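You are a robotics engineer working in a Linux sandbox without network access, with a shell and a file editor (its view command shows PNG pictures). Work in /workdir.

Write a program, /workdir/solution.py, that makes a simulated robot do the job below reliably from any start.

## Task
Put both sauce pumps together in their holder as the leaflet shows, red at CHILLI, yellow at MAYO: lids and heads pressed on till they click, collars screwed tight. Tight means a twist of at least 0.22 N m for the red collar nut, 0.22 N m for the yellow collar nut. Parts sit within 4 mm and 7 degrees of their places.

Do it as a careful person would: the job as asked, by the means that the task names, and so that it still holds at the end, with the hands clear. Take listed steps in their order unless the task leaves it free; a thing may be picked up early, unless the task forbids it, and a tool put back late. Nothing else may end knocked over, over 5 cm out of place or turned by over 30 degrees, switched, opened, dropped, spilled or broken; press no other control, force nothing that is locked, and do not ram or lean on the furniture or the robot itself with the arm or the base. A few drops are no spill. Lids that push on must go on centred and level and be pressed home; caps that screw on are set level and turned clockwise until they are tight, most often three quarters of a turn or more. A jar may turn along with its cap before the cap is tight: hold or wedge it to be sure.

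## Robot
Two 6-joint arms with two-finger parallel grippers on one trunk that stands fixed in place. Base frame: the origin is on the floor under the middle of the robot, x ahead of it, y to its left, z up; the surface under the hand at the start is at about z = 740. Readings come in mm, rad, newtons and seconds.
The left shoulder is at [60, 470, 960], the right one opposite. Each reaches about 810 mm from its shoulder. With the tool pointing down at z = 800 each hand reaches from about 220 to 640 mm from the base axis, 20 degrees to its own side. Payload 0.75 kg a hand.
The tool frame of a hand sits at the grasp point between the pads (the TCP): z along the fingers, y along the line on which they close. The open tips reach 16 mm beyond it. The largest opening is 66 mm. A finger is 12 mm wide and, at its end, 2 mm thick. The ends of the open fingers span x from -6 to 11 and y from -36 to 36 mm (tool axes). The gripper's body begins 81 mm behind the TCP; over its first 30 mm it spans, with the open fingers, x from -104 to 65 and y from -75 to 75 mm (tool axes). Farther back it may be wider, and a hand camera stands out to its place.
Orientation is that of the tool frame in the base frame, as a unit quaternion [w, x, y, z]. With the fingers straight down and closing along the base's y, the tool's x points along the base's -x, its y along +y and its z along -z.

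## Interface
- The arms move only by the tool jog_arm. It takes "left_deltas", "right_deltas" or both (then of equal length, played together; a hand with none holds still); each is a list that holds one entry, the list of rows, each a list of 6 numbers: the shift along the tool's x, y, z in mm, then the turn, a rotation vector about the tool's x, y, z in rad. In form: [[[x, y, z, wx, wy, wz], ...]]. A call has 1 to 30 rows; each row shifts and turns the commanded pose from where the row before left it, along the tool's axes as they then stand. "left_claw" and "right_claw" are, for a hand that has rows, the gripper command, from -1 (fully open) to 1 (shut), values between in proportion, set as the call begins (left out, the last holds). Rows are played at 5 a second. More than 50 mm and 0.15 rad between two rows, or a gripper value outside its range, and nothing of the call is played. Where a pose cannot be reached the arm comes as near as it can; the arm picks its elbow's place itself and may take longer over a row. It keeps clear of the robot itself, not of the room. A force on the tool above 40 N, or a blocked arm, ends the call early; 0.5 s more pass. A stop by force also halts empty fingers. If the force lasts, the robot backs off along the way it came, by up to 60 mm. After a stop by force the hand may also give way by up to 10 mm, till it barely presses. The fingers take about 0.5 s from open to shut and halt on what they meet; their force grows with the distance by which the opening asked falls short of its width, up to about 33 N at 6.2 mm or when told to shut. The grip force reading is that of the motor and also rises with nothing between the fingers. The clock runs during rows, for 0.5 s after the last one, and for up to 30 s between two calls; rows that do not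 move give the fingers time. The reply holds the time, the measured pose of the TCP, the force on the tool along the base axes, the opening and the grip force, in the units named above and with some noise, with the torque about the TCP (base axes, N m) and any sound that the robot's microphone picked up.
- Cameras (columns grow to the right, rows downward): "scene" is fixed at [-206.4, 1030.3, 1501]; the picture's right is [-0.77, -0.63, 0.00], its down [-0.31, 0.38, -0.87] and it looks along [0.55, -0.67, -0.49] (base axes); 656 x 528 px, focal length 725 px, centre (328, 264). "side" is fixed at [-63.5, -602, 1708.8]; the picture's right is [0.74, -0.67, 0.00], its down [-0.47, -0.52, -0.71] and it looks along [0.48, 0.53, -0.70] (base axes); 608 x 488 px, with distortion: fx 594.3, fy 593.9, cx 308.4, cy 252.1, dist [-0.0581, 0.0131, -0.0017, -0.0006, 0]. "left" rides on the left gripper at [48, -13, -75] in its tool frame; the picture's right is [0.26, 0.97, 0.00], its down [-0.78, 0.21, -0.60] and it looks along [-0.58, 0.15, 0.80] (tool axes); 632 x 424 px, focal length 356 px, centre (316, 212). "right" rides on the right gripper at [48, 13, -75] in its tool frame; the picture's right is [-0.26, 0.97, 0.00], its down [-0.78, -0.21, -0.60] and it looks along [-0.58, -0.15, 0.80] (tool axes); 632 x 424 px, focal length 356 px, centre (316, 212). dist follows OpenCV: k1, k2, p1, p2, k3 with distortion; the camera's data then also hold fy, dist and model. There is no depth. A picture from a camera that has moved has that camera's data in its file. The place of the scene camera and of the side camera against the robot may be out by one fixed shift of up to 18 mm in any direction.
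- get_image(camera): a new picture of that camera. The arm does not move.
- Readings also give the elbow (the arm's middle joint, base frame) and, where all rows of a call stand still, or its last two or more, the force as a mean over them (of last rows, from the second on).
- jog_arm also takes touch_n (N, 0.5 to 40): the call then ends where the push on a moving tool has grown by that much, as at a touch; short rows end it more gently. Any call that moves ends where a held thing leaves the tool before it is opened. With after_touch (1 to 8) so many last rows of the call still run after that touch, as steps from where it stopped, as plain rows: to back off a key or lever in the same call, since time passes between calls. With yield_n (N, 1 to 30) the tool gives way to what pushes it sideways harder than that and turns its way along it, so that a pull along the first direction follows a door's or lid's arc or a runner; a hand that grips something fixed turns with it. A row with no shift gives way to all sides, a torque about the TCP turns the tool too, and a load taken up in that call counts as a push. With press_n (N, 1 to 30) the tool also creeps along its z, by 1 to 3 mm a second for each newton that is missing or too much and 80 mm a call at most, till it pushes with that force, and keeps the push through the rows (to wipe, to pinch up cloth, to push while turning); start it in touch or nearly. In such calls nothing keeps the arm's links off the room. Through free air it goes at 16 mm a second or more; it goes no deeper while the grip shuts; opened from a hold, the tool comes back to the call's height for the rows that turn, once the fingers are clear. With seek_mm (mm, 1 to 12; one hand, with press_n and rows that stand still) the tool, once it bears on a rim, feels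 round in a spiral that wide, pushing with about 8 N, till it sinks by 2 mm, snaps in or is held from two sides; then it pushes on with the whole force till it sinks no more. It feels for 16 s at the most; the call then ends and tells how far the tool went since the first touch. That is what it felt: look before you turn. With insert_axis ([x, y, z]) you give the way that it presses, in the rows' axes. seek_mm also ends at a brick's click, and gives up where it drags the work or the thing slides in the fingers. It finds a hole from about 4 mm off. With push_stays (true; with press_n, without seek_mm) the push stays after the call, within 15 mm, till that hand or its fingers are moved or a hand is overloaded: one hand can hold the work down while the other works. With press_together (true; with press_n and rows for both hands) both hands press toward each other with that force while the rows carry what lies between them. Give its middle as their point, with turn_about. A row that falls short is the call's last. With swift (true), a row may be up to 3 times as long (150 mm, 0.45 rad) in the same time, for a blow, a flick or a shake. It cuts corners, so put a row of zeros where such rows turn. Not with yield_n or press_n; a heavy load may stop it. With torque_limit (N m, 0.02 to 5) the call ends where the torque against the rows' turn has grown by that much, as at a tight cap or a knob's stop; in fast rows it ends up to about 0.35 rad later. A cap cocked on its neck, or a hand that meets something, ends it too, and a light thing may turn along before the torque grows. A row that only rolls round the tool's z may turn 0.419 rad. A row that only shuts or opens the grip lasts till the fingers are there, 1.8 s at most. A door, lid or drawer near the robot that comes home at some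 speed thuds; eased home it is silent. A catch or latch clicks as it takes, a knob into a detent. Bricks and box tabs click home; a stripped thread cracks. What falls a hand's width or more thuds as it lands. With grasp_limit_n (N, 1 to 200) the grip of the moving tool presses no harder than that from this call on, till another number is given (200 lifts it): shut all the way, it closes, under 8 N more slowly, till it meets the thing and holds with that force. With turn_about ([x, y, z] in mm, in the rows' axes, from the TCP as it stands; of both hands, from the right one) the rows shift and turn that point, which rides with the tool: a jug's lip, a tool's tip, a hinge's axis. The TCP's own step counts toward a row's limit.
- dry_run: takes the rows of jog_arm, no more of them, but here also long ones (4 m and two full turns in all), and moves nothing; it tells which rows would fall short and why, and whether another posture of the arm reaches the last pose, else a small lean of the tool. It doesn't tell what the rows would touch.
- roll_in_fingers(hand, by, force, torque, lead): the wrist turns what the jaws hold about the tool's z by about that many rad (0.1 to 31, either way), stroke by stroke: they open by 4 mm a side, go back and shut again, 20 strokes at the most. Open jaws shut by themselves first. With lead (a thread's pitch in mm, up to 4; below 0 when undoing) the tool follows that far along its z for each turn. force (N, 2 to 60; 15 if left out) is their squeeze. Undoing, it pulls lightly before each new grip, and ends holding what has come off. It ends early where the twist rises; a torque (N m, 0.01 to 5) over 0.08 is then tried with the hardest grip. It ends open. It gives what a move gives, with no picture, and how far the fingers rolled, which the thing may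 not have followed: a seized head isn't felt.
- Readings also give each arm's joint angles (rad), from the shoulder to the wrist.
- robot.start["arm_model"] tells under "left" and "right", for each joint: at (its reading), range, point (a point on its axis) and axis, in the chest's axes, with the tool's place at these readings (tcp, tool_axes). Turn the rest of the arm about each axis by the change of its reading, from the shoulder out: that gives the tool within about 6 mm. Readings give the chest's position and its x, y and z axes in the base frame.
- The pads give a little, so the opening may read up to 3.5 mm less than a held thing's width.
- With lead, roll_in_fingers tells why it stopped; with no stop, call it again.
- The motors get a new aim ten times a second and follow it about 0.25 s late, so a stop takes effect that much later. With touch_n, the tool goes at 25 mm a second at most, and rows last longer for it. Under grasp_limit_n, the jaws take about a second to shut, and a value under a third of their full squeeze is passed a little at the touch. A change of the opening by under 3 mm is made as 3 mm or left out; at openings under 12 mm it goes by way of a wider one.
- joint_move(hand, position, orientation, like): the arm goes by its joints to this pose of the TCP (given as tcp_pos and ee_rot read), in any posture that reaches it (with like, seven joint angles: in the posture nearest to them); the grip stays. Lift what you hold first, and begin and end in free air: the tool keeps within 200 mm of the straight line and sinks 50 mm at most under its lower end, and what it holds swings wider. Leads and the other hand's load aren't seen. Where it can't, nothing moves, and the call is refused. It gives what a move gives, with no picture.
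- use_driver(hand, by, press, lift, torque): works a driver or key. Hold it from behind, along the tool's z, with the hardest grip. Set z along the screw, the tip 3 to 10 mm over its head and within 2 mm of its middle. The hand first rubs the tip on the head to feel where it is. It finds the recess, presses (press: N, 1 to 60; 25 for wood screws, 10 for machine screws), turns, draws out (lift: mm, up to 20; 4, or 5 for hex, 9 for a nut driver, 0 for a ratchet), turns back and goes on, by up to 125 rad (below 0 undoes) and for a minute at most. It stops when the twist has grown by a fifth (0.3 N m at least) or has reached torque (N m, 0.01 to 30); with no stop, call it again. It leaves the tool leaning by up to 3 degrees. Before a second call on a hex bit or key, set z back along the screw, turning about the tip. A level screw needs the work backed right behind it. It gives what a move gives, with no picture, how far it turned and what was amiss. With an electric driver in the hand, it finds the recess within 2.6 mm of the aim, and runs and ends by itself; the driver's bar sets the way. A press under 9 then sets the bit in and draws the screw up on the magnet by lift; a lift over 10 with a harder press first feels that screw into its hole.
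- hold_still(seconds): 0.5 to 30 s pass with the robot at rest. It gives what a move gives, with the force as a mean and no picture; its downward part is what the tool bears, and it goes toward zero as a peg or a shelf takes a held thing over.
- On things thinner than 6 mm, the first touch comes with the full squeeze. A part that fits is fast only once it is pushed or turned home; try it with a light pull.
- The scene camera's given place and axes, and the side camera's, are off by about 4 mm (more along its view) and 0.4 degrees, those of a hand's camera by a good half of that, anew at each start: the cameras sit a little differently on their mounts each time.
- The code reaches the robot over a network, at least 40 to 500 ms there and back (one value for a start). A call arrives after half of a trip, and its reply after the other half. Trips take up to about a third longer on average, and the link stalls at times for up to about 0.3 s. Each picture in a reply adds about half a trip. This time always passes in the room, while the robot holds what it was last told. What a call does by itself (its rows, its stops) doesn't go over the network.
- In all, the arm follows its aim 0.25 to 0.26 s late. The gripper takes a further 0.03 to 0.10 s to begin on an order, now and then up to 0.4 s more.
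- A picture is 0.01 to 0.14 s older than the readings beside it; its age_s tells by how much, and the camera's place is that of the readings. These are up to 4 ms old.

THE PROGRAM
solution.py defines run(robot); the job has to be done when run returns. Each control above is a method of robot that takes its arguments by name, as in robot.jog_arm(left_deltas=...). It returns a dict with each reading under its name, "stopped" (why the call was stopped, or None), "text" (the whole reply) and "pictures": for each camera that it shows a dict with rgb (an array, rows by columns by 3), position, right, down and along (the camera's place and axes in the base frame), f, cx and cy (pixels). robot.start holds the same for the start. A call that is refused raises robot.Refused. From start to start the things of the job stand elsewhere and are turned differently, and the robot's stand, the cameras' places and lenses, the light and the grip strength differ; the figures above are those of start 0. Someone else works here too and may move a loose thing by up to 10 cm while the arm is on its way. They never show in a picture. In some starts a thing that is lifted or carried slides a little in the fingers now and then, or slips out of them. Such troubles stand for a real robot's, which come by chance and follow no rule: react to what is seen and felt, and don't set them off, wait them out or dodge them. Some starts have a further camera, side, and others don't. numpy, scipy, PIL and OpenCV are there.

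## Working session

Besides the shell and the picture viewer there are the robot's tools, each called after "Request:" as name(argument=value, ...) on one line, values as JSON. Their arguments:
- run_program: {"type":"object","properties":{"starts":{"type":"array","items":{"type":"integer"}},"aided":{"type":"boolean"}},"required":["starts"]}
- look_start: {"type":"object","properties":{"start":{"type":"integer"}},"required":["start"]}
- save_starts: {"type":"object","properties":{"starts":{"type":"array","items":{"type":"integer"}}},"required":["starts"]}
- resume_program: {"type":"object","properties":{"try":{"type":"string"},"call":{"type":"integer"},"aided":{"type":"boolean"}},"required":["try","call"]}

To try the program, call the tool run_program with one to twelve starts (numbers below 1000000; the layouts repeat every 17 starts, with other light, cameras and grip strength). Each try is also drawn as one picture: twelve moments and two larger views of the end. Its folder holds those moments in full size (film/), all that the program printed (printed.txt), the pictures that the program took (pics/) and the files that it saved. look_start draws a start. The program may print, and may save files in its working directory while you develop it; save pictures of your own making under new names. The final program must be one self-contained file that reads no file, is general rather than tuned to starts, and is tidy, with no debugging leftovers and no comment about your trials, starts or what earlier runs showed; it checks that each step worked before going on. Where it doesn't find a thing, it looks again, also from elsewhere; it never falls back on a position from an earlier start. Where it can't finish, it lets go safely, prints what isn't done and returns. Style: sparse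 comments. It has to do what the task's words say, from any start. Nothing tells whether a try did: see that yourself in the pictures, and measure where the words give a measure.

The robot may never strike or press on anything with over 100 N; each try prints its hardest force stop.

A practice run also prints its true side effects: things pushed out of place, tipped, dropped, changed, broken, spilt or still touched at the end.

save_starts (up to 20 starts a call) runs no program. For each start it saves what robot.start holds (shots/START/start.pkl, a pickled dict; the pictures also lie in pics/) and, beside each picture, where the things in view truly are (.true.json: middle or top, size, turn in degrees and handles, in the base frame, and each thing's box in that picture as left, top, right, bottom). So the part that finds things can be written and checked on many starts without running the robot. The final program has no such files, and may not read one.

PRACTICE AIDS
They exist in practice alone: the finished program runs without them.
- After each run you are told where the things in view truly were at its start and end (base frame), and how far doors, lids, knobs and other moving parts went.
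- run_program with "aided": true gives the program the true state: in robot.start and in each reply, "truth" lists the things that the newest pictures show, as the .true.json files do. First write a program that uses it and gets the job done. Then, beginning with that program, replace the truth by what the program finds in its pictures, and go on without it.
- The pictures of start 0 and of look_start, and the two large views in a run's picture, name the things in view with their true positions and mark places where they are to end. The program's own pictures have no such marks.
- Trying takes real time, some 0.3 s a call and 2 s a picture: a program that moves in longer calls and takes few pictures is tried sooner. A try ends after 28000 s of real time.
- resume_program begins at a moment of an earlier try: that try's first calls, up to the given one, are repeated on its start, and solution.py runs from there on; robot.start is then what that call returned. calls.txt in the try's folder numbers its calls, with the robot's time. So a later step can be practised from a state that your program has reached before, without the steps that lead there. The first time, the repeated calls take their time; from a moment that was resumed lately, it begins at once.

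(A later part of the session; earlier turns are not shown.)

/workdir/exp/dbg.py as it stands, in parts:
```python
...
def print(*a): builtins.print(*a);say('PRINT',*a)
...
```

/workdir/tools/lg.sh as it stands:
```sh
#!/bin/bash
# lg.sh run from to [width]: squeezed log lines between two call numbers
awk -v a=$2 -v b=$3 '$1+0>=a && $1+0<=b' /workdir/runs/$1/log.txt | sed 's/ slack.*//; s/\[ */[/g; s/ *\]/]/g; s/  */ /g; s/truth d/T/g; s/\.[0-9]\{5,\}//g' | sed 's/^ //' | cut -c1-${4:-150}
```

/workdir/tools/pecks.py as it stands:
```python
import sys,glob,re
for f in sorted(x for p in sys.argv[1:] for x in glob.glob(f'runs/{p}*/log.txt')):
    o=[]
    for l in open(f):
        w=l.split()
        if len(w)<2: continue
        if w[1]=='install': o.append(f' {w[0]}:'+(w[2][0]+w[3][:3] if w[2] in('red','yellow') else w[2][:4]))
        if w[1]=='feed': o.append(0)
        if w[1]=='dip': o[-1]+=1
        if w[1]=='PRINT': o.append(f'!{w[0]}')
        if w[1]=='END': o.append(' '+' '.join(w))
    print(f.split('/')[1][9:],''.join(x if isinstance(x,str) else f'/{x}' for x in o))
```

Request:
run_program(starts=[256,257,258,259,260,261,262,263,264,265], aided=true)

```text
start 256: the program ran to its end; ended at 1201 s after 858 calls; force stops 0; side effects: none; picture: runs/053_start256/film.png
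truly, at the start (base frame, mm): twin pump holder middle [502.0, -10.0, 767.0], turned 89.0 degrees; red banded jar middle [661.0, 421.0, 803.0], turned -90.0 degrees; pump barrel middle [567.0, 460.0, 765.0], turned 117.0 degrees; valve ball middle [385.0, 311.0, 747.0], turned -54.0 degrees; return spring middle [566.0, 295.0, 772.0], turned -90.0 degrees; red plunger middle [540.0, -334.0, 786.0], turned 64.0 degrees; yellow banded jar middle [661.0, -269.0, 803.0], turned -90.0 degrees; pump barrel middle [566.0, -255.0, 812.0], turned -90.0 degrees; valve ball middle [404.0, -298.0, 747.0], turned 128.0 degrees; return spring middle [538.0, -385.0, 772.0], turned -145.0 degrees; yellow plunger middle [511.0, 372.0, 786.0], turned -62.0 degrees; red jar lid middle [678.0, -384.0, 763.0], turned -109.0 degrees; red collar nut middle [466.0, 433.0, 759.0], turned -90.0 degrees; red spout head middle [378.0, 234.0, 753.0], turned -84.0 degrees; yellow jar lid middle [652.0, 314.0, 762.0], turned 100.0 degrees; yellow collar nut middle [492.0, -252.0, 759.0], turned 65.0 degrees
truly, at the end (base frame, mm): twin pump holder middle [502.0, -10.0, 767.0], turned 89.0 degrees; red banded jar middle [481.0, -58.0, 832.0], turned 1.0 degrees; pump barrel middle [567.0, 460.0, 765.0], turned 117.0 degrees; valve ball middle [385.0, 311.0, 747.0], turned -54.0 degrees; return spring middle [566.0, 295.0, 772.0], turned -90.0 degrees; red plunger middle [540.0, -334.0, 786.0], turned 64.0 degrees; yellow banded jar middle [661.0, -269.0, 803.0], turned -90.0 degrees; pump barrel middle [296.0, -19.0, 755.0], turned -156.0 degrees; valve ball middle [404.0, -298.0, 747.0], turned 128.0 degrees; return spring middle [538.0, -385.0, 772.0], turned -145.0 degrees; yellow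 plunger middle [511.0, 372.0, 786.0], turned -62.0 degrees; red jar lid middle [474.0, 4.0, 841.0], turned -109.0 degrees; red collar nut middle [466.0, 433.0, 759.0], turned -90.0 degrees; red spout head middle [378.0, 234.0, 753.0], turned -84.0 degrees; yellow jar lid middle [652.0, 314.0, 762.0], turned 100.0 degrees; yellow collar nut middle [492.0, -252.0, 759.0], turned 65.0 degrees
the right arm does not get to its goal; trying again
the holder is no longer where it was; trying again
the holder is no longer where it was; trying again
CRASH SystemError('lifted')

start 257: the program ran to its end; ended at 1460 s after 895 calls; force stops 0; side effects: none; picture: runs/053_start257/film.png
truly, at the start (base frame, mm): twin pump holder middle [481.0, 97.0, 767.0], turned -30.0 degrees; red banded jar middle [711.0, 421.0, 803.0], turned -90.0 degrees; pump barrel middle [642.0, 514.0, 761.0], turned 45.0 degrees; valve ball middle [418.0, 303.0, 747.0], turned -149.0 degrees; return spring middle [566.0, 286.0, 772.0], turned -13.0 degrees; red plunger middle [585.0, -427.0, 786.0], turned 107.0 degrees; yellow banded jar middle [738.0, -288.0, 803.0], turned -93.0 degrees; pump barrel middle [644.0, -269.0, 812.0], turned -93.0 degrees; valve ball middle [479.0, -312.0, 747.0], turned -23.0 degrees; return spring middle [637.0, -435.0, 772.0], turned -48.0 degrees; yellow plunger middle [586.0, 352.0, 786.0], turned -145.0 degrees; red jar lid middle [732.0, -400.0, 762.0], turned -93.0 degrees; red collar nut middle [539.0, 436.0, 759.0], turned -166.0 degrees; red spout head middle [509.0, 297.0, 761.0], turned 176.0 degrees; yellow jar lid middle [711.0, 309.0, 762.0], turned -90.0 degrees; yellow collar nut middle [409.0, -263.0, 751.0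], turned -36.0 degrees
truly, at the end (base frame, mm): twin pump holder middle [481.0, 97.0, 767.0], turned -30.0 degrees; red banded jar middle [430.0, 120.0, 821.0], turned -72.0 degrees; pump barrel middle [289.0, -21.0, 755.0], turned 0.0 degrees; valve ball middle [418.0, 303.0, 747.0], turned -149.0 degrees; return spring middle [566.0, 286.0, 772.0], turned -13.0 degrees; red plunger middle [585.0, -427.0, 786.0], turned 107.0 degrees; yellow banded jar middle [738.0, -288.0, 803.0], turned -93.0 degrees; pump barrel middle [644.0, -269.0, 812.0], turned -93.0 degrees; valve ball middle [479.0, -312.0, 747.0], turned -23.0 degrees; return spring middle [637.0, -435.0, 772.0], turned -48.0 degrees; yellow plunger middle [586.0, 352.0, 786.0], turned -145.0 degrees; red jar lid middle [403.0, 74.0, 853.0], turned -79.0 degrees; red collar nut middle [539.0, 436.0, 759.0], turned -166.0 degrees; red spout head middle [509.0, 297.0, 761.0], turned 176.0 degrees; yellow jar lid middle [711.0, 309.0, 762.0], turned -90.0 degrees; yellow collar nut middle [409.0, -263.0, 751.0], turned -36.0 degrees
CRASH SystemError('lifted')

start 258: the program ran to its end; ended at 1395 s after 932 calls; force stops 0; side effects: none; picture: runs/053_start258/film.png
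truly, at the start (base frame, mm): twin pump holder middle [489.0, -72.0, 767.0], turned 18.0 degrees; red banded jar middle [711.0, 421.0, 803.0], turned -90.0 degrees; pump barrel middle [593.0, 461.0, 772.0], turned -168.0 degrees; valve ball middle [533.0, 213.0, 747.0], turned -150.0 degrees; return spring middle [637.0, 281.0, 772.0], turned -173.0 degrees; red plunger middle [616.0, -325.0, 786.0], turned -90.0 degrees; yellow banded jar middle [711.0, -269.0, 803.0], turned -90.0 degrees; pump barrel middle [616.0, -255.0, 812.0], turned -90.0 degrees; valve ball middle [464.0, -316.0, 764.0], turned 62.0 degrees; return spring middle [604.0, -473.0, 750.0], turned 177.0 degrees; yellow plunger middle [579.0, 327.0, 786.0], turned 168.0 degrees; red jar lid middle [711.0, -381.0, 762.0], turned -90.0 degrees; red collar nut middle [516.0, 433.0, 759.0], turned -90.0 degrees; red spout head middle [433.0, 228.0, 753.0], turned 57.0 degrees; yellow jar lid middle [711.0, 309.0, 762.0], turned -90.0 degrees; yellow collar nut middle [550.0, -284.0, 759.0], turned -12.0 degrees
truly, at the end (base frame, mm): twin pump holder middle [489.0, -72.0, 767.0], turned 18.0 degrees; red banded jar middle [711.0, 421.0, 803.0], turned -90.0 degrees; pump barrel middle [289.0, 59.0, 755.0], turned 122.0 degrees; valve ball middle [533.0, 213.0, 747.0], turned -150.0 degrees; return spring middle [637.0, 281.0, 772.0], turned -173.0 degrees; red plunger middle [616.0, -325.0, 786.0], turned -90.0 degrees; yellow banded jar middle [545.0, -54.0, 803.0], turned -84.0 degrees; pump barrel middle [616.0, -255.0, 812.0], turned -90.0 degrees; valve ball middle [464.0, -316.0, 764.0], turned 62.0 degrees; return spring middle [604.0, -473.0, 750.0], turned 177.0 degrees; yellow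 plunger middle [579.0, 327.0, 786.0], turned 167.0 degrees; red jar lid middle [711.0, -381.0, 762.0], turned -90.0 degrees; red collar nut middle [516.0, 433.0, 759.0], turned -90.0 degrees; red spout head middle [433.0, 228.0, 753.0], turned 57.0 degrees; yellow jar lid middle [545.0, -54.0, 865.0], turned -173.0 degrees; yellow collar nut middle [550.0, -284.0, 759.0], turned -12.0 degrees
the yellow lid does not go past the jar; trying again
the left arm does not get to its goal; trying again
CRASH SystemError('enough')

start 259: the program ran to its end; ended at 1391 s after 935 calls; force stops 0; side effects: none; picture: runs/053_start259/film.png
truly, at the start (base frame, mm): twin pump holder middle [500.0, 100.0, 767.0], turned -80.0 degrees; red banded jar middle [661.0, 471.0, 803.0], turned -90.0 degrees; pump barrel middle [553.0, 463.0, 763.0], turned 47.0 degrees; valve ball middle [431.0, 391.0, 755.0], turned -55.0 degrees; return spring middle [594.0, 494.0, 772.0], turned 8.0 degrees; red plunger middle [593.0, -452.0, 749.0], turned -26.0 degrees; yellow banded jar middle [661.0, -219.0, 803.0], turned -90.0 degrees; pump barrel middle [559.0, -179.0, 765.0], turned -65.0 degrees; valve ball middle [373.0, -294.0, 747.0], turned -60.0 degrees; return spring middle [588.0, -319.0, 772.0], turned 17.0 degrees; yellow plunger middle [521.0, 376.0, 786.0], turned -54.0 degrees; red jar lid middle [661.0, -331.0, 762.0], turned -90.0 degrees; red collar nut middle [466.0, 483.0, 759.0], turned -90.0 degrees; red spout head middle [450.0, 289.0, 757.0], turned -158.0 degrees; yellow jar lid middle [661.0, 359.0, 762.0], turned -90.0 degrees; yellow collar nut middle [356.0, -196.0, 751.0], turned -99.0 degrees
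truly, at the end (base frame, mm): twin pump holder middle [500.0, 100.0, 767.0], turned -80.0 degrees; red banded jar middle [494.0, 158.0, 824.0], turned -84.0 degrees; pump barrel middle [289.0, 2.0, 755.0], turned 147.0 degrees; valve ball middle [431.0, 391.0, 755.0], turned -55.0 degrees; return spring middle [594.0, 494.0, 772.0], turned 8.0 degrees; red plunger middle [593.0, -452.0, 749.0], turned -26.0 degrees; yellow banded jar middle [661.0, -219.0, 803.0], turned -90.0 degrees; pump barrel middle [559.0, -179.0, 765.0], turned -65.0 degrees; valve ball middle [373.0, -294.0, 747.0], turned -60.0 degrees; return spring middle [588.0, -319.0, 772.0], turned 17.0 degrees; yellow plunger middle [521.0, 376.0, 786.0], turned -54.0 degrees; red jar lid middle [551.0, 168.0, 847.0], turned -56.0 degrees; red collar nut middle [466.0, 483.0, 759.0], turned -90.0 degrees; red spout head middle [450.0, 289.0, 757.0], turned -158.0 degrees; yellow jar lid middle [661.0, 359.0, 762.0], turned -90.0 degrees; yellow collar nut middle [356.0, -196.0, 751.0], turned -99.0 degrees
the red lid slipped out of the fingers; trying again
the red lid slipped out of the fingers; trying again
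the red lid sticks on its way down; trying again
the red lid does not go past the jar; trying again
CRASH SystemError('enough')

start 260: the program ran to its end; ended at 891 s after 617 calls; force stops 0; side effects: none; picture: runs/053_start260/film.png
truly, at the start (base frame, mm): twin pump holder middle [495.0, -77.0, 767.0], turned -83.0 degrees; red banded jar middle [661.0, 321.0, 803.0], turned -90.0 degrees; pump barrel middle [559.0, 362.0, 763.0], turned 86.0 degrees; valve ball middle [434.0, 110.0, 747.0], turned -81.0 degrees; return spring middle [545.0, 216.0, 772.0], turned -138.0 degrees; red plunger middle [566.0, -425.0, 786.0], turned -90.0 degrees; yellow banded jar middle [661.0, -369.0, 803.0], turned -90.0 degrees; pump barrel middle [535.0, -335.0, 767.0], turned 148.0 degrees; valve ball middle [396.0, -404.0, 747.0], turned -71.0 degrees; return spring middle [566.0, -495.0, 772.0], turned -90.0 degrees; yellow plunger middle [515.0, 280.0, 786.0], turned 89.0 degrees; red jar lid middle [661.0, -481.0, 762.0], turned -90.0 degrees; red collar nut middle [466.0, 333.0, 759.0], turned -90.0 degrees; red spout head middle [349.0, 328.0, 753.0], turned -96.0 degrees; yellow jar lid middle [661.0, 209.0, 762.0], turned -90.0 degrees; yellow collar nut middle [498.0, -495.0, 759.0], turned 100.0 degrees
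truly, at the end (base frame, mm): twin pump holder middle [495.0, -77.0, 767.0], turned -83.0 degrees; red banded jar middle [489.0, -15.0, 823.0], turned -157.0 degrees; pump barrel middle [301.0, 1.0, 755.0], turned 31.0 degrees; valve ball middle [434.0, 110.0, 747.0], turned -81.0 degrees; return spring middle [545.0, 216.0, 772.0], turned -138.0 degrees; red plunger middle [566.0, -425.0, 786.0], turned -90.0 degrees; yellow banded jar middle [661.0, -369.0, 803.0], turned -90.0 degrees; pump barrel middle [535.0, -335.0, 767.0], turned 148.0 degrees; valve ball middle [396.0, -404.0, 747.0], turned -71.0 degrees; return spring middle [566.0, -495.0, 772.0], turned -90.0 degrees; yellow plunger middle [515.0, 280.0, 786.0], turned 89.0 degrees; red jar lid middle [482.0, 42.0, 848.0], turned -50.0 degrees; red collar nut middle [466.0, 333.0, 759.0], turned -90.0 degrees; red spout head middle [349.0, 328.0, 753.0], turned -96.0 degrees; yellow jar lid middle [661.0, 209.0, 762.0], turned -90.0 degrees; yellow collar nut middle [498.0, -495.0, 759.0], turned 100.0 degrees
CRASH SystemError('lifted')

start 261: the program ran to its end; ended at 1439 s after 908 calls; force stops 0; side effects: none; picture: runs/053_start261/film.png
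truly, at the start (base frame, mm): twin pump holder middle [468.0, -62.0, 767.0], turned 179.0 degrees; red banded jar middle [661.0, 421.0, 803.0], turned -90.0 degrees; pump barrel middle [561.0, 464.0, 765.0], turned 74.0 degrees; valve ball middle [508.0, 352.0, 755.0], turned 95.0 degrees; return spring middle [544.0, 308.0, 772.0], turned 13.0 degrees; red plunger middle [566.0, -325.0, 786.0], turned -90.0 degrees; yellow banded jar middle [661.0, -269.0, 803.0], turned -90.0 degrees; pump barrel middle [566.0, -255.0, 812.0], turned -90.0 degrees; valve ball middle [394.0, -354.0, 747.0], turned 38.0 degrees; return spring middle [575.0, -366.0, 772.0], turned -54.0 degrees; yellow plunger middle [585.0, 278.0, 786.0], turned 46.0 degrees; red jar lid middle [661.0, -381.0, 762.0], turned -90.0 degrees; red collar nut middle [466.0, 433.0, 759.0], turned -90.0 degrees; red spout head middle [351.0, 245.0, 753.0], turned 62.0 degrees; yellow jar lid middle [661.0, 309.0, 762.0], turned -90.0 degrees; yellow collar nut middle [482.0, -266.0, 759.0], turned -160.0 degrees
truly, at the end (base frame, mm): twin pump holder middle [468.0, -62.0, 767.0], turned 179.0 degrees; red banded jar middle [529.0, -59.0, 823.0], turned -129.0 degrees; pump barrel middle [560.0, 464.0, 765.0], turned 75.0 degrees; valve ball middle [508.0, 352.0, 755.0], turned 95.0 degrees; return spring middle [544.0, 308.0, 772.0], turned 13.0 degrees; red plunger middle [566.0, -325.0, 786.0], turned -90.0 degrees; yellow banded jar middle [661.0, -269.0, 803.0], turned -90.0 degrees; pump barrel middle [291.0, 99.0, 755.0], turned -148.0 degrees; valve ball middle [394.0, -354.0, 747.0], turned 38.0 degrees; return spring middle [575.0, -366.0, 772.0], turned -54.0 degrees; yellow plunger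 middle [585.0, 278.0, 786.0], turned 46.0 degrees; red jar lid middle [530.0, -2.0, 849.0], turned -51.0 degrees; red collar nut middle [466.0, 433.0, 759.0], turned -90.0 degrees; red spout head middle [351.0, 245.0, 753.0], turned 62.0 degrees; yellow jar lid middle [661.0, 309.0, 762.0], turned -90.0 degrees; yellow collar nut middle [482.0, -266.0, 759.0], turned -160.0 degrees
the right arm cannot go that way; trying again
the holder is no longer where it was; trying again
the barrel does not go past the lid; trying again
CRASH SystemError('lifted')

start 262: the program ran to its end; ended at 1161 s after 702 calls; force stops 0; side effects: none; picture: runs/053_start262/film.png
truly, at the start (base frame, mm): twin pump holder middle [481.0, -85.0, 767.0], turned 107.0 degrees; red banded jar middle [661.0, 406.0, 803.0], turned -88.0 degrees; pump barrel middle [566.0, 417.0, 812.0], turned -88.0 degrees; valve ball middle [505.0, 169.0, 747.0], turned 136.0 degrees; return spring middle [588.0, 280.0, 772.0], turned 112.0 degrees; red plunger middle [563.0, -378.0, 786.0], turned -90.0 degrees; yellow banded jar middle [659.0, -322.0, 803.0], turned -90.0 degrees; pump barrel middle [511.0, -498.0, 773.0], turned 163.0 degrees; valve ball middle [446.0, -354.0, 755.0], turned 138.0 degrees; return spring middle [563.0, -448.0, 772.0], turned -90.0 degrees; yellow plunger middle [532.0, 312.0, 786.0], turned 121.0 degrees; red jar lid middle [641.0, -444.0, 762.0], turned -179.0 degrees; red collar nut middle [466.0, 411.0, 759.0], turned -88.0 degrees; red spout head middle [424.0, 149.0, 753.0], turned -40.0 degrees; yellow jar lid middle [665.0, 294.0, 762.0], turned -88.0 degrees; yellow collar nut middle [481.0, -292.0, 759.0], turned 131.0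 degrees
truly, at the end (base frame, mm): twin pump holder middle [481.0, -85.0, 767.0], turned 107.0 degrees; red banded jar middle [498.0, -140.0, 803.0], turned -152.0 degrees; pump barrel middle [566.0, 417.0, 812.0], turned -88.0 degrees; valve ball middle [505.0, 169.0, 747.0], turned 136.0 degrees; return spring middle [588.0, 280.0, 772.0], turned 112.0 degrees; red plunger middle [563.0, -378.0, 786.0], turned -90.0 degrees; yellow banded jar middle [659.0, -322.0, 803.0], turned -90.0 degrees; pump barrel middle [293.0, -119.0, 755.0], turned -180.0 degrees; valve ball middle [446.0, -354.0, 755.0], turned 138.0 degrees; return spring middle [563.0, -448.0, 772.0], turned -90.0 degrees; yellow plunger middle [532.0, 312.0, 786.0], turned 121.0 degrees; red jar lid middle [498.0, -140.0, 865.0], turned -164.0 degrees; red collar nut middle [466.0, 411.0, 759.0], turned -88.0 degrees; red spout head middle [424.0, 149.0, 753.0], turned -40.0 degrees; yellow jar lid middle [665.0, 294.0, 762.0], turned -88.0 degrees; yellow collar nut middle [481.0, -292.0, 759.0], turned 131.0 degrees
CRASH SystemError('lifted')

start 263: the program ran to its end; ended at 1152 s after 935 calls; force stops 0; side effects: none; picture: runs/053_start263/film.png
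truly, at the start (base frame, mm): twin pump holder middle [465.0, 78.0, 767.0], turned 116.0 degrees; red banded jar middle [711.0, 421.0, 803.0], turned -90.0 degrees; pump barrel middle [596.0, 457.0, 768.0], turned 154.0 degrees; valve ball middle [445.0, 244.0, 747.0], turned 92.0 degrees; return spring middle [616.0, 295.0, 772.0], turned -90.0 degrees; red plunger middle [616.0, -325.0, 786.0], turned -90.0 degrees; yellow banded jar middle [711.0, -269.0, 803.0], turned -90.0 degrees; pump barrel middle [560.0, -197.0, 762.0], turned 102.0 degrees; valve ball middle [552.0, -238.0, 755.0], turned 140.0 degrees; return spring middle [616.0, -395.0, 772.0], turned -90.0 degrees; yellow plunger middle [635.0, 337.0, 786.0], turned -103.0 degrees; red jar lid middle [711.0, -381.0, 762.0], turned -90.0 degrees; red collar nut middle [491.0, 442.0, 759.0], turned 87.0 degrees; red spout head middle [556.0, 345.0, 761.0], turned 154.0 degrees; yellow jar lid middle [711.0, 309.0, 762.0], turned -90.0 degrees; yellow collar nut middle [360.0, -251.0, 751.0], turned 23.0 degrees
truly, at the end (base frame, mm): twin pump holder middle [465.0, 78.0, 767.0], turned 116.0 degrees; red banded jar middle [711.0, 421.0, 803.0], turned -90.0 degrees; pump barrel middle [290.0, 1.0, 755.0], turned -178.0 degrees; valve ball middle [445.0, 244.0, 747.0], turned 92.0 degrees; return spring middle [616.0, 295.0, 772.0], turned -90.0 degrees; red plunger middle [616.0, -325.0, 786.0], turned -90.0 degrees; yellow banded jar middle [435.0, 134.0, 820.0], turned -86.0 degrees; pump barrel middle [560.0, -197.0, 762.0], turned 102.0 degrees; valve ball middle [552.0, -238.0, 755.0], turned 140.0 degrees; return spring middle [616.0, -395.0, 772.0], turned -90.0 degrees; yellow plunger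 middle [635.0, 337.0, 786.0], turned -104.0 degrees; red jar lid middle [711.0, -381.0, 762.0], turned -90.0 degrees; red collar nut middle [491.0, 442.0, 759.0], turned 87.0 degrees; red spout head middle [556.0, 345.0, 761.0], turned 153.0 degrees; yellow jar lid middle [412.0, 181.0, 854.0], turned -98.0 degrees; yellow collar nut middle [360.0, -251.0, 751.0], turned 23.0 degrees
CRASH SystemError('enough')

start 264: the program ran to its end; ended at 1480 s after 950 calls; force stops 0; side effects: none; picture: runs/053_start264/film.png
truly, at the start (base frame, mm): twin pump holder middle [543.0, -69.0, 767.0], turned -91.0 degrees; red banded jar middle [692.0, 395.0, 803.0], turned -87.0 degrees; pump barrel middle [597.0, 404.0, 812.0], turned -87.0 degrees; valve ball middle [465.0, 138.0, 747.0], turned -159.0 degrees; return spring middle [608.0, 239.0, 772.0], turned 89.0 degrees; red plunger middle [567.0, -447.0, 786.0], turned -29.0 degrees; yellow banded jar middle [711.0, -319.0, 803.0], turned -90.0 degrees; pump barrel middle [595.0, -279.0, 764.0], turned -27.0 degrees; valve ball middle [542.0, -342.0, 755.0], turned 16.0 degrees; return spring middle [619.0, -474.0, 772.0], turned -62.0 degrees; yellow plunger middle [564.0, 335.0, 786.0], turned -15.0 degrees; red jar lid middle [711.0, -431.0, 762.0], turned -90.0 degrees; red collar nut middle [481.0, 409.0, 759.0], turned 179.0 degrees; red spout head middle [454.0, 287.0, 761.0], turned -105.0 degrees; yellow jar lid middle [697.0, 283.0, 762.0], turned -87.0 degrees; yellow collar nut middle [299.0, -344.0, 751.0], turned 5.0 degrees
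truly, at the end (base frame, mm): twin pump holder middle [543.0, -69.0, 767.0], turned -91.0 degrees; red banded jar middle [692.0, 395.0, 803.0], turned -87.0 degrees; pump barrel middle [597.0, 404.0, 812.0], turned -87.0 degrees; valve ball middle [465.0, 138.0, 747.0], turned -159.0 degrees; return spring middle [608.0, 239.0, 772.0], turned 89.0 degrees; red plunger middle [567.0, -447.0, 786.0], turned -29.0 degrees; yellow banded jar middle [541.0, -129.0, 803.0], turned -80.0 degrees; pump barrel middle [281.0, -2.0, 755.0], turned 59.0 degrees; valve ball middle [542.0, -342.0, 755.0], turned 16.0 degrees; return spring middle [619.0, -474.0, 772.0], turned -62.0 degrees; yellow plunger middle [564.0, 335.0, 786.0], turned -15.0 degrees; red jar lid middle [711.0, -431.0, 762.0], turned -90.0 degrees; red collar nut middle [481.0, 409.0, 759.0], turned 179.0 degrees; red spout head middle [454.0, 287.0, 761.0], turned -105.0 degrees; yellow jar lid middle [541.0, -129.0, 865.0], turned -177.0 degrees; yellow collar nut middle [299.0, -344.0, 751.0], turned 5.0 degrees
the yellow jar is no longer where it was; trying again
the yellow lid does not go past the jar; trying again
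CRASH SystemError('enough')

start 265: the program ran to its end; ended at 1174 s after 771 calls; force stops 0; side effects: none; picture: runs/053_start265/film.png
truly, at the start (base frame, mm): twin pump holder middle [473.0, 57.0, 767.0], turned -113.0 degrees; red banded jar middle [711.0, 421.0, 803.0], turned -90.0 degrees; pump barrel middle [566.0, 394.0, 763.0], turned 150.0 degrees; valve ball middle [503.0, 228.0, 747.0], turned 118.0 degrees; return spring middle [624.0, 266.0, 772.0], turned 170.0 degrees; red plunger middle [648.0, -423.0, 786.0], turned 3.0 degrees; yellow banded jar middle [718.0, -275.0, 803.0], turned -92.0 degrees; pump barrel middle [542.0, -193.0, 755.0], turned 76.0 degrees; return spring middle [608.0, -426.0, 772.0], turned 141.0 degrees; yellow plunger middle [601.0, 307.0, 786.0], turned 90.0 degrees; red jar lid middle [732.0, -403.0, 763.0], turned 9.0 degrees; red collar nut middle [516.0, 433.0, 759.0], turned -90.0 degrees; red spout head middle [382.0, 259.0, 753.0], turned 10.0 degrees; yellow jar lid middle [711.0, 309.0, 762.0], turned -90.0 degrees; yellow collar nut middle [347.0, -298.0, 751.0], turned 108.0 degrees; yellow spout head middle [538.0, -358.0, 761.0], turned -97.0 degrees
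truly, at the end (base frame, mm): twin pump holder middle [473.0, 57.0, 767.0], turned -113.0 degrees; red banded jar middle [499.0, 107.0, 824.0], turned -99.0 degrees; pump barrel middle [303.0, 108.0, 755.0], turned -66.0 degrees; valve ball middle [503.0, 228.0, 747.0], turned 118.0 degrees; return spring middle [624.0, 266.0, 772.0], turned 170.0 degrees; red plunger middle [648.0, -423.0, 786.0], turned 3.0 degrees; yellow banded jar middle [718.0, -275.0, 803.0], turned -92.0 degrees; pump barrel middle [542.0, -193.0, 755.0], turned 76.0 degrees; valve ball middle [594.0, -412.0, 755.0], turned 118.0 degrees; return spring middle [608.0, -426.0, 772.0], turned 141.0 degrees; yellow plunger middle [601.0, 307.0, 786.0], turned 90.0 degrees; red jar lid middle [552.0, 85.0, 847.0], turned 75.0 degrees; red collar nut middle [516.0, 433.0, 759.0], turned -90.0 degrees; red spout head middle [382.0, 259.0, 753.0], turned 10.0 degrees; yellow jar lid middle [711.0, 309.0, 762.0], turned -90.0 degrees; yellow collar nut middle [347.0, -298.0, 751.0], turned 108.0 degrees
CRASH SystemError('lifted')
```

```bash
cd /workdir; for d in runs/053_*; do echo -n "${d:14} "; grep "JAM\|LIFT\|PRINT" $d/log.txt | python3 -c "
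import sys,re
o=[]
for l in sys.stdin:
    if 'PRINT' in l: o.append('!');continue
    if 'JAM' in l:
        m=re.search(r'JAM (\S) \[([^]]*)\]',l);o.append('.' if m[1]=='-' else f\" S{m[1]}[{' '.join(m[2].replace('.','').split())}]\")
    else:
        m=re.search(r'd\[([^]]*)\] y\S+ t(\d+)',l)
        if m and float(m[1].split()[2])>4: o.append(f'^{float(m[1].split()[2]):.0f}')
print(''.join(o))"; done; python3 tools/pecks.py 053
```

```text
256 ..^25 S0[54 55 56 55] S1[55 55 56 56] S2[55 56 55 55] S3[55 55 55 55]^4 S0[55 55 55 56]^4 S1[39 39 39 40] S2[56 41 17]^27.^13.^19!!!.
257  S0[37 22].^24.^32..^28.^28. S1[36 21]^27.^27.^29.^29.. S2[52 21].^28.^28.^28.^25 S3[53 21].^27.^28.^28.^28.^28.^29.^28.^31.^27.^27 S0[53 21]^29.^28.^27.^28.^28.^29.^29.^28 S1[53 21] S2[52 22]..^29.^28.^28.^29.^28..^28.^26 S3[53 21]^25.^27.^27.^25.^29.^28.^28.^28.^30.^30.^28.^29.^26.^29
258 !.....^23!. S0[54 54 45 43].... S1[50 22]. S2[53 53 26] S3[50 34 22]... S0[37 20].. S1[53 53 54 42] S2[37 21] S3[53 37 22] S0[54 54 55 41]
259 !!!!..^21.^22.^21.^21.^22.^22
260 . S2[52 38 23] S3[50 22].. S0[53 53 39 20]. S1[50 23]..^27.^27.^30.^33.^31.^28.^27.^23.^29.^29.^30.^27.^30.^31.^45.^47
261 .^21 S0[36 37 20]^27.^29.^32.^29.^26.^27.^26.^27.^26.^26.^26.^26.^24.^25.^26.^25.^24 S1[33 21].!.... S0[50 49 50 21]!!.
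262 .^22.^28.^25. S3[54 39 21]^27..^26.^26.^27.^27.^26. S0[54 38 22].^24.^26 S1[38 22]^27 S2[38 21]^26.^27..^25.^27.^25 S3[54 37 21]^28.^28.^26 S0[54 54 55 56] S1[59 56 40 36]^20
263 . S2[38 23]^28.^29.^26 S3[54 39 22]^25.^25..^25.^25.^29.^25.^24.^29.^22.^26 S0[38 23]^23..^24..^21 S1[53 38 18]^23..^23.^25.^28 S2[27 22]^27.^28.^27.^30.^28.^31.^28.^28.^29.^27.^29.^28.^25.^28.^31.^29.^29.^32.^25.^30.^24.^21 S3[38 22]^29.^24.^24.^28..^27.^27.^29.^28.^29.^27.^28.^28.^29
264 !!. S1[50 49 49 21]^25.......^20......... S2[53 52 22]^25.^22 S3[37 37 38 21] S0[39 41 42 45] S1[56 55 55 54] S2[53 22]^26 S3[53 53 53 54] S0[52 52 54 53] S1[51 51 51 51]
265 ....^23 S0[39 39 40 41]^24.^27. S1[54 20]^26 S2[54 22]^23 S3[54 39 20].^20.^19. S0[38 39 40 39]^14 S1[38 38 21]^28. S2[52 22] S3[52 23]^23. S0[52 52 22]^25.^28.^27.^28.^28.^31.^23.^28.^26.^27.^30.^27.^29.^29.^28
256  0:jar/1 180:lid/10 333:barr/1/1!604/1/1!651/1/1!759/2/1 858 END t=1201 cpu=142 mem=292
257  0:jar/1 140:lid/4 229:barr/1/1 895 END t=1460 cpu=159 mem=284
258  0:jar/1 141:lid/20!394/1 446:barr/1/2!545/1/1 932 END t=1395 cpu=147 mem=287
259  0:jar/1 141:lid!188!214/10!396/20!585/1 666:barr/1/2 935 END t=1391 cpu=217 mem=304
260  0:jar/1 141:lid/1 199:barr/1/2 617 END t=890 cpu=128 mem=289
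261  0:jar/1 185:lid/1 247:barr/1/1!500/1/1!597/20!837/1/1 908 END t=1439 cpu=162 mem=295
262  0:jar/1 182:lid/2 241:barr/1/1 702 END t=1160 cpu=142 mem=292
263  0:jar/1 174:lid/1 233:barr/1/1 935 END t=1152 cpu=153 mem=285
264  0:jar!91/1 157:lid/20!414/1 462:barr/1/1 950 END t=1480 cpu=161 mem=291
265  0:jar/2 159:lid/1 254:barr/1/1 771 END t=1174 cpu=146 mem=288
```

```bash
cd /workdir && tools/lg.sh 053_start258 150 420 330 | grep -v "settle\|match\|around" | cut -c1-260 | head -64
```

```text
154 reach_round left (5) lean 41 miss [0.4 0.7 -0.4]
155 shut left (1) 37.8
156 insert left 
172 fit lid 0.74/459 d[1. 0.3 -1.5 -0.1 -0.9 1.1] | holder 0.79/307 d[0.7 -0.5 -0. -0. -0.1 -0.2] | jar 0.87/456 d[1.3 -0.7 0.2 -0.4 -0.3 -10.6]
172 lid T1 T[-1.5 -0.4 -0.3] y-145 t0 | holder T0 T[0.4 -0.4 -0.1] y18 t0 | jar T0 T[-1.4 0.2 0.2] y-84 t0
172 inspect left (13) lean 40
172 feed left jar 0 0.8 
175 dip 853 (2) 4.3 F[-3.4 4.6 6.2] T[-1.8 -0.8 -0.2] y-145 t0
184 dip 853 (2) 4.9 F[-1.1 2.9 1.] T[-1.5 -1. 0.3] y-145 t1
193 dip 853 (2) 4.0 F[-3.2 4.4 0.4] T[-0.9 -0.5 0.2] y-144 t0
208 fit lid 0.66/475 d[0. 0.2 -1.1 -1. -0.2 -0.] | holder 0.78/220 d[0.9 -0.5 0. -0. -0. -0.2] | jar 0.87/523 d[0.2 -0.3 0.1 0.1 -0.1 0.]
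208 lid T3 T[-0.8 -0.2 0.3] y-144 t2 | holder T0 T[-0.5 0.1 -0.1] y18 t0 | jar T0 T[-1.5 -0.5 0.1] y-84 t0
208 inspect left (14) lean 43
216 dip 853 (2) 4.3 F[-5.2 7. -0.1] T[-1.2 -0.7 -0.3] y-144 t1
225 dip 853 (2) 4.5 F[-1.8 1.2 2.] T[-1.4 -0.5 0.6] y-144 t1
233 dip 853 (1) 5.8 F[-0.7 2.3 0.7] T[-1.1 -0.4 0.3] y-144 t0
239 dip 853 (2) 3.9 F[-3.2 2.3 0.1] T[-1.6 -0.4 0.2] y-144 t0
258 fit lid 0.68/506 d[-0.3 0. -0.1 -0.2 -0.5 0.3] | holder 0.78/223 d[-0.1 0. 0. -0. -0. -0.2] | jar 0.88/529 d[-1.4 0.5 0. 0.1 0. 0.]
258 lid T1 T[-1.3 -0.2 0.2] y-144 t1 | holder T0 T[-0.4 0. -0.1] y18 t0 | jar T0 T[-1.2 0.1 0.] y-85 t0
258 inspect left (18) lean 43
265 dip 853 (1) 6.4 F[-1.9 0.9 1.] T[-0.4 -0.3 -0.3] y-144 t0
270 dip 853 (2) 4.0 F[-2.3 2.4 4.3] T[-0.5 -0.8 0.1] y-145 t0
278 dip 853 (2) 3.5 F[-3.3 4.2 1.] T[-0.7 0.1 -0.5] y-144 t1
282 dip 853 (2) 4.2 F[2.3 -2.5 1.8] T[-0.4 -0.1 -0.1] y-144 t0
303 fit lid 0.70/506 d[-0.2 -0.1 -0.4 -0.2 -0.4 0.3] | holder 0.80/218 d[0.1 0.1 -0. -0. -0. 0.1] | jar 0.88/526 d[-0. 0.2 0.1 0. 0. 0.]
303 lid T1 T[-1.3 -0.4 -0.1] y-144 t1 | holder T0 T[-0.5 -0.1 -0.1] y18 t0 | jar T0 T[-1.1 -1.1 -0.] y-85 t0
303 inspect left (20) lean 43
311 dip 854 (2) 4.7 F[1.7 -0.7 0.7] T[-1.2 -0.5 -0.7] y-144 t1
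317 dip 854 (2) 3.9 F[-1.6 2.1 2.5] T[-1.6 -1. 0.1] y-143 t0
322 dip 854 (3) 4.1 F[-4.6 6.5 1.] T[-1.2 -0.2 -0.1] y-144 t0
326 dip 854 (2) 3.9 F[-1. 2.1 3.3] T[-1.3 -0.5 0.] y-143 t1
347 fit lid 0.67/462 d[-0.3 0.2 0.3 -0.1 -0.4 -0.4] | holder 0.76/221 d[-0.1 -0. 0. -0. -0. 0.1] | jar 0.86/526 d[-0.2 -0.2 -0. -0. 0. -0.]
347 lid T2 T[-1. -0.7 0.3] y-144 t1 | holder T0 T[-0.4 -0.1 -0.1] y18 t0 | jar T0 T[-1. -1. 0.] y-85 t0
347 inspect left (20) lean 44
351 dip 853 (2) 4.1 F[-3. 4.3 2.] T[-1.1 -0.6 -0.1] y-143 t0
357 dip 853 (2) 3.3 F[-4.1 5.1 4.6] T[-1.2 -0.8 -0.3] y-143 t1
363 dip 853 (2) 3.7 F[-0.2 1.7 4.6] T[-1.6 -0.1 0.3] y-143 t1
368 dip 853 (2) 4.5 F[-2.1 3.5 1.1] T[-1.4 -0.9 0.5] y-143 t1
389 fit lid 0.70/509 d[-0. 0.2 -0.4 0. -1.1 -0.] | holder 0.74/219 d[-0.2 -0.1 0. 0. -0. 0.] | jar 0.88/526 d[0.5 -0.4 -0.1 -0.2 0. -0.]
389 lid T0 T[-1. -1. -0.1] y-142 t0 | holder T0 T[-0.2 0. -0.1] y18 t0 | jar T0 T[-1.5 -0.7 0.1] y-85 t0
389 inspect left (20) lean 44
393 dip 853 (2) 4.3 F[-3.1 3.8 6.9] T[-1.5 -0.3 -0.2] y-143 t0
394 PRINT the yellow lid does not go past the jar; trying again
394 back_off 
394 fit_part yellow lid 
394 insert left 
416 fit lid 0.75/547 d[-0.2 0.1 0.2 -0.6 -1. 0.9] | holder 0.87/264 d[0.4 0.1 -0. 0. 0.1 0.2] | jar 0.91/400 d[0.3 0.2 0.5 0.4 -0. 0.]
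416 lid T2 T[-0.9 0.1 0.1] y-172 t1 | holder T0 T[-0.6 -0. -0.1] y18 t0 | jar T0 T[-0.7 -0.6 -0.4] y-85 t0
416 inspect left (13) lean 43
416 feed left jar 0 0.8 
```

```bash
cd /workdir && cat tools/touch.py; tools/lg.sh 053_start258 172 420 330 | grep "settle" | cut -c1-60 | head -22 | paste - - ; tools/lg.sh 053_start264 157 440 330 | grep -v "match\|around\| fit \|inspect" | cut -c1-150 | awk '/settle/{s=$0;next} {print $0, "<", s; s=""}' | head -40
```

```text
exec(open('tools/dev.py').read())
import os
# touch.py kind runs...: where each dip came down relative to the opening (radial, tangential of the arm)
kind=sys.argv[1];guide={'head':'plunger','spring':'barrel','plunger':'barrel','lid':'jar'}[kind];cells=[];ALL=[]
for d in sorted(x for r in sys.argv[2:] for x in glob.glob(f'runs/{r}_*')):
    C={c['n']:c for c in pickle.load(open(d+'/calls.pkl','rb'))};M=sorted(glob.glob(d+f'/dbg/*_measure_{kind}.pkl'));cur=None;G={}
    for l in open(d+'/log.txt'):
        w=l.split()
        if len(w)>2 and w[1]=='install': cur=(w[2],w[0])
        if len(w)>3 and w[1]=='dip' and cur[0]==kind:
            n=int(w[0]);k=int(w[3].strip('()'));left=float(w[4]);m=[x for x in M if int(os.path.basename(x)[:4])<n][-1];D=pickle.load(open(m,'rb'));A=mkarms();c=C[n];a=A[c['h']];i=c['h']=='right'
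            a.errors,a.drift=D['errors'][i],D['drift'][i];ts=[D['things'][j] for j in D['ts']];P=ts[0][2];g=[t for t in ts[1:] if t[0]==guide][0][2]
            T=a.true_tool(C[n-k+1]['q'])@P;low=min((apply(T,h*Z) for h in (0,48 if kind=='spring' else 0)),key=lambda p:p[2]);e=low-apply(g,SHAPES[guide].high[2]*Z);R=rot(c['q'][0]*Z)
            G.setdefault((cur[1],c['h'][0],ts[0][1][0]),[]).append((*(e@R)[:2],left))
    for key,v in G.items():
        ALL+=[(*x,j) for j,x in enumerate(v)]
        if len(v)>=4: cells.append((d[5:8]+d[-3:]+' '+' '.join(key),v))
cells.append(('first',[x[:3] for x in ALL if x[3]==0]))
ims=[]
for name,v in cells[-24:]:
    im=np.full((200,200,3),255,np.uint8);cv2.rectangle(im,(0,0),(199,199),(0,0,0))
    for r in (1,2,3): cv2.circle(im,(100,100),25*r,(200,200,200))
    for x,y,l in v: cv2.circle(im,(int(100+25*x),int(100-25*y)),3,(0,160,0) if l<3 else (0,0,255),-1)
    cv2.putText(im,name,(3,12),0,.42,(0,0,0));cv2.putText(im,f'{np.median([l for *_,l in v if l>=3] or 0):.1f}',(3,195),0,.42,(0,0,0));ims.append(im)
ims+=[0*ims[0]]*(-len(ims)%6);cv2.imwrite(f'view/{kind}.png',np.vstack([np.hstack(ims[k:k+6]) for k in range(0,len(ims),6)]))
A=np.array(ALL);f=A[A[:,3]==0];print(len(f),'first ok',(f[:,2]<3).mean(),'all',len(A),(A[:,2]<3).mean(),'mean ok',A[A[:,2]<3,:2].mean(0),'mean fail',A[A[:,2]>=3,:2].mean(0))
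173 settle (0) [-0.3 -0.4 -1.8 0. 0.3 0.3]	182 settle (5) [-1.1 0.5 -2.7 0.4 -0.1 -0.1]
191 settle (5) [1.6 0.2 2.2 -0.2 -0. -0.1]	214 settle (5) [0.5 0.1 0.8 0.1 -0.5 0.3]
223 settle (5) [1.3 0.6 0.3 -1. -0.1 -0.]	232 settle (5) [0.2 -0.2 -2.1 0.2 -0.7 -0.]
237 settle (2) [0.4 0.1 2.4 -0.3 0.2 -0.1]	264 settle (5) [-0.5 -0.3 -1. 0.2 0.2 -0.4]
268 settle (1) [-0.7 -0.2 -0.1 -0.2 0. 0.1]	276 settle (4) [-0.1 0.2 1.2 -0.2 -0. -0.3]
280 settle (0) [0.7 -0.1 -0.4 -0.3 0.3 0.4]	309 settle (5) [0.6 0.1 3.3 0.3 -0.5 0.]
315 settle (2) [0.1 0.3 -1.8 -0.1 0.1 -0.5]	319 settle (0) [0.8 0. 2. -0.2 -0.3 0.3]
324 settle (0) [-0.2 -0.6 1.4 -0.2 0.2 0.]	349 settle (1) [-0.1 -0.2 0.8 -0.2 0.1 0.2]
355 settle (2) [0.3 -0.4 2.3 0. -0.2 -0.1]	361 settle (2) [0.3 -0.4 0.3 0.3 0. -0.1]
366 settle (1) [-0.1 -0.1 1.3 -0.4 0.2 0.1]	391 settle (1) [0.2 0.1 -0.9 0.6 -0.2 -0.1]
157 confirm yellow jar (0) True < 
157 jar T1 T[-9. -3. -0.6] y-85 t0 | holder T0 T[-9.1 -2.4 -0.4] y-91 t0 < 
157 check_seat right yellow jar (9) True [1.9 1.7 0.6 -0.2 -0.6 132.4] < 
157 install lid [t=267] < 
157 fit_part yellow lid  < 
157 take left yellow lid  < 
169 confirm yellow lid 0.26 (0) True < 
173 reach_round left (4) lean 33 miss [-0.5 0.5 0.5] < 173 settle (2) [-0.5 0.6 0.5 0.6 -0. 0.2]
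174 shut left (1) 38.0 < 
175 set_down left  < 
193 descend (1) [-0.5 0.6 0.3] F[-1.3 2. 1.5] T[-10.4 -5.5 2.8] y146 t0 < 192 settle (0) [-0.2 0. 0.8 -0.2 0.1 -0.2]
195 take right yellow lid  < 
202 confirm yellow lid 0.26 (0) True < 
206 reach_round right (4) lean 16 miss [0.9 -0.6 0.1] < 206 settle (0) [0.9 -0.6 0.1 -0.1 -0. -0.1]
207 shut right (1) 38.0 < 
208 insert right  < 
226 lid T1 T[-9.5 -3.1 0.] y167 t1 | holder T0 T[-9.4 -2.3 -0.4] y-91 t0 | jar T0 T[-10.1 -1.9 -0.6] y-85 t0 < 
226 feed right jar 0 0.8  < 
230 dip 854 (2) 3.4 F[-1.2 -0.5 5.5] T[-10.1 -3.6 -1.] y169 t1 < 228 settle (1) [-0.1 0.4 1.3 0.3 0.1 -0.2]
238 dip 854 (2) 4.8 F[0. 0. 0.4] T[-9.5 -3.4 -0.3] y168 t0 < 236 settle (4) [-0.1 -0.7 -0.2 -0.1 -0.1 0.1]
242 dip 854 (2) 3.4 F[-1.6 -0.9 5.7] T[-10.3 -2.8 -0.] y169 t0 < 240 settle (0) [0.3 0.2 -0.3 0.1 0.2 -0.2]
254 lid T2 T[-10.5 -3. 0.3] y168 t2 | holder T0 T[-9.1 -3.2 -0.4] y-91 t0 | jar T0 T[-11. -2.4 0.] y-85 t0 < 
261 dip 853 (1) 6.3 F[-0.5 -0.4 0.5] T[-10. -2. -0.2] y168 t0 < 260 settle (5) [-0.4 -0.1 0.2 0.3 -0.2 -0.1]
270 dip 853 (2) 4.1 F[-4.2 -3.8 7.] T[-9.9 -1.9 -0.] y168 t0 < 268 settle (5) [-0.6 0.3 1.3 -0. 0.7 0.]
275 dip 853 (1) 5.9 F[0.2 1.2 0.8] T[-10.2 -2.8 0.2] y168 t0 < 274 settle (2) [0.5 0.2 1. 0.3 -0.6 -0.]
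279 dip 853 (2) 4.5 F[-3.6 -3.1 2.4] T[-10.5 -1.8 -0.5] y168 t0 < 277 settle (0) [0.2 0.5 -1.4 -0.1 -0. 0.1]
294 lid T2 T[-9.7 -1.7 -0.6] y168 t2 | holder T0 T[-9.3 -2.1 -0.4] y-91 t0 | jar T0 T[-10.9 -1.5 -0.1] y-85 t0 < 
297 dip 854 (2) 4.1 F[-3. -0.8 5.7] T[-10.1 -1.4 -0.2] y168 t0 < 295 settle (0) [-0.2 0.5 -0.1 0.1 0.2 -0.4]
303 dip 854 (2) 4.2 F[-3.2 -3.6 2.8] T[-10.5 -2. -0.3] y168 t0 < 301 settle (2) [-0.5 -0.5 0.4 -0.2 -0.1 -0.2]
313 dip 854 (3) 4.1 F[-2.5 -2.5 1.3] T[-10.4 -1.6 -0.2] y168 t0 < 310 settle (5) [-0.2 -2.1 -1.3 -0.1 -0. 0.]
317 dip 854 (2) 4.3 F[-1.5 -0.4 1.5] T[-10.2 -1.8 -0.4] y168 t0 < 315 settle (0) [0.5 0.5 0.1 -0. -0.1 -0.2]
334 lid T3 T[-9.9 -1.9 0.2] y167 t2 | holder T0 T[-9.1 -2.3 -0.4] y-91 t0 | jar T0 T[-10.6 -1.4 -0.2] y-85 t0 < 
339 dip 854 (2) 3.9 F[-3.6 -3.1 2.6] T[-10.7 -1.5 -0.1] y168 t0 < 337 settle (2) [0. -0. 0.2 -0. 0.1 -0.]
344 dip 854 (2) 3.3 F[0. 0.5 5.2] T[-10.3 -1.3 -0.4] y168 t1 < 342 settle (1) [0.3 -0.5 0.2 0.1 0.1 -0.3]
351 dip 854 (2) 4.2 F[-2.4 -0.2 2.4] T[-10.7 -2.2 -0.4] y168 t1 < 349 settle (3) [-0.6 0.1 0.2 -0. -0.4 -0.]
356 dip 854 (2) 3.9 F[-3.5 -2.1 3.3] T[-10.4 -2.3 -0.1] y168 t1 < 354 settle (1) [0.6 -0.3 0.2 -0. 0. -0.1]
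371 lid T2 T[-10.7 -1.3 -0.4] y167 t1 | holder T0 T[-9.4 -2.1 -0.4] y-91 t0 | jar T0 T[-10.9 -2.2 -0.1] y-85 t0 < 
376 dip 854 (2) 4.3 F[-2.8 -2.6 2.6] T[-9.9 -1.4 -0.4] y168 t0 < 374 settle (2) [0.5 0.2 1. 0.1 -0.3 0.1]
382 dip 854 (2) 4.3 F[1.1 0.5 0.3] T[-10. -1.3 -0.4] y167 t1 < 380 settle (2) [-0.3 0.3 0.1 0.4 0.1 0.2]
386 dip 854 (2) 4.3 F[-5. -2.5 6.3] T[-10.6 -1.5 -0.4] y167 t0 < 384 settle (0) [0.3 0.4 0.3 -0.4 -0.1 0.1]
```

```bash
cd /workdir && python3 tools/touch.py lid 048 051 052 053; python3 tools/touch.py spring 048 051 052; python3 -c "
import cv2,numpy as np
cv2.imwrite('view/a.png',np.vstack([cv2.imread('view/lid.png'),cv2.imread('view/spring.png')]))"
```

```text
70 first ok 0.6571428571428571 all 209 0.3875598086124402 mean ok [-0.53 -0.01] mean fail [0.71 0.14]
53 first ok 0.4716981132075472 all 227 0.3392070484581498 mean ok [-0.46 -0.05] mean fail [1.2  0.09]
```

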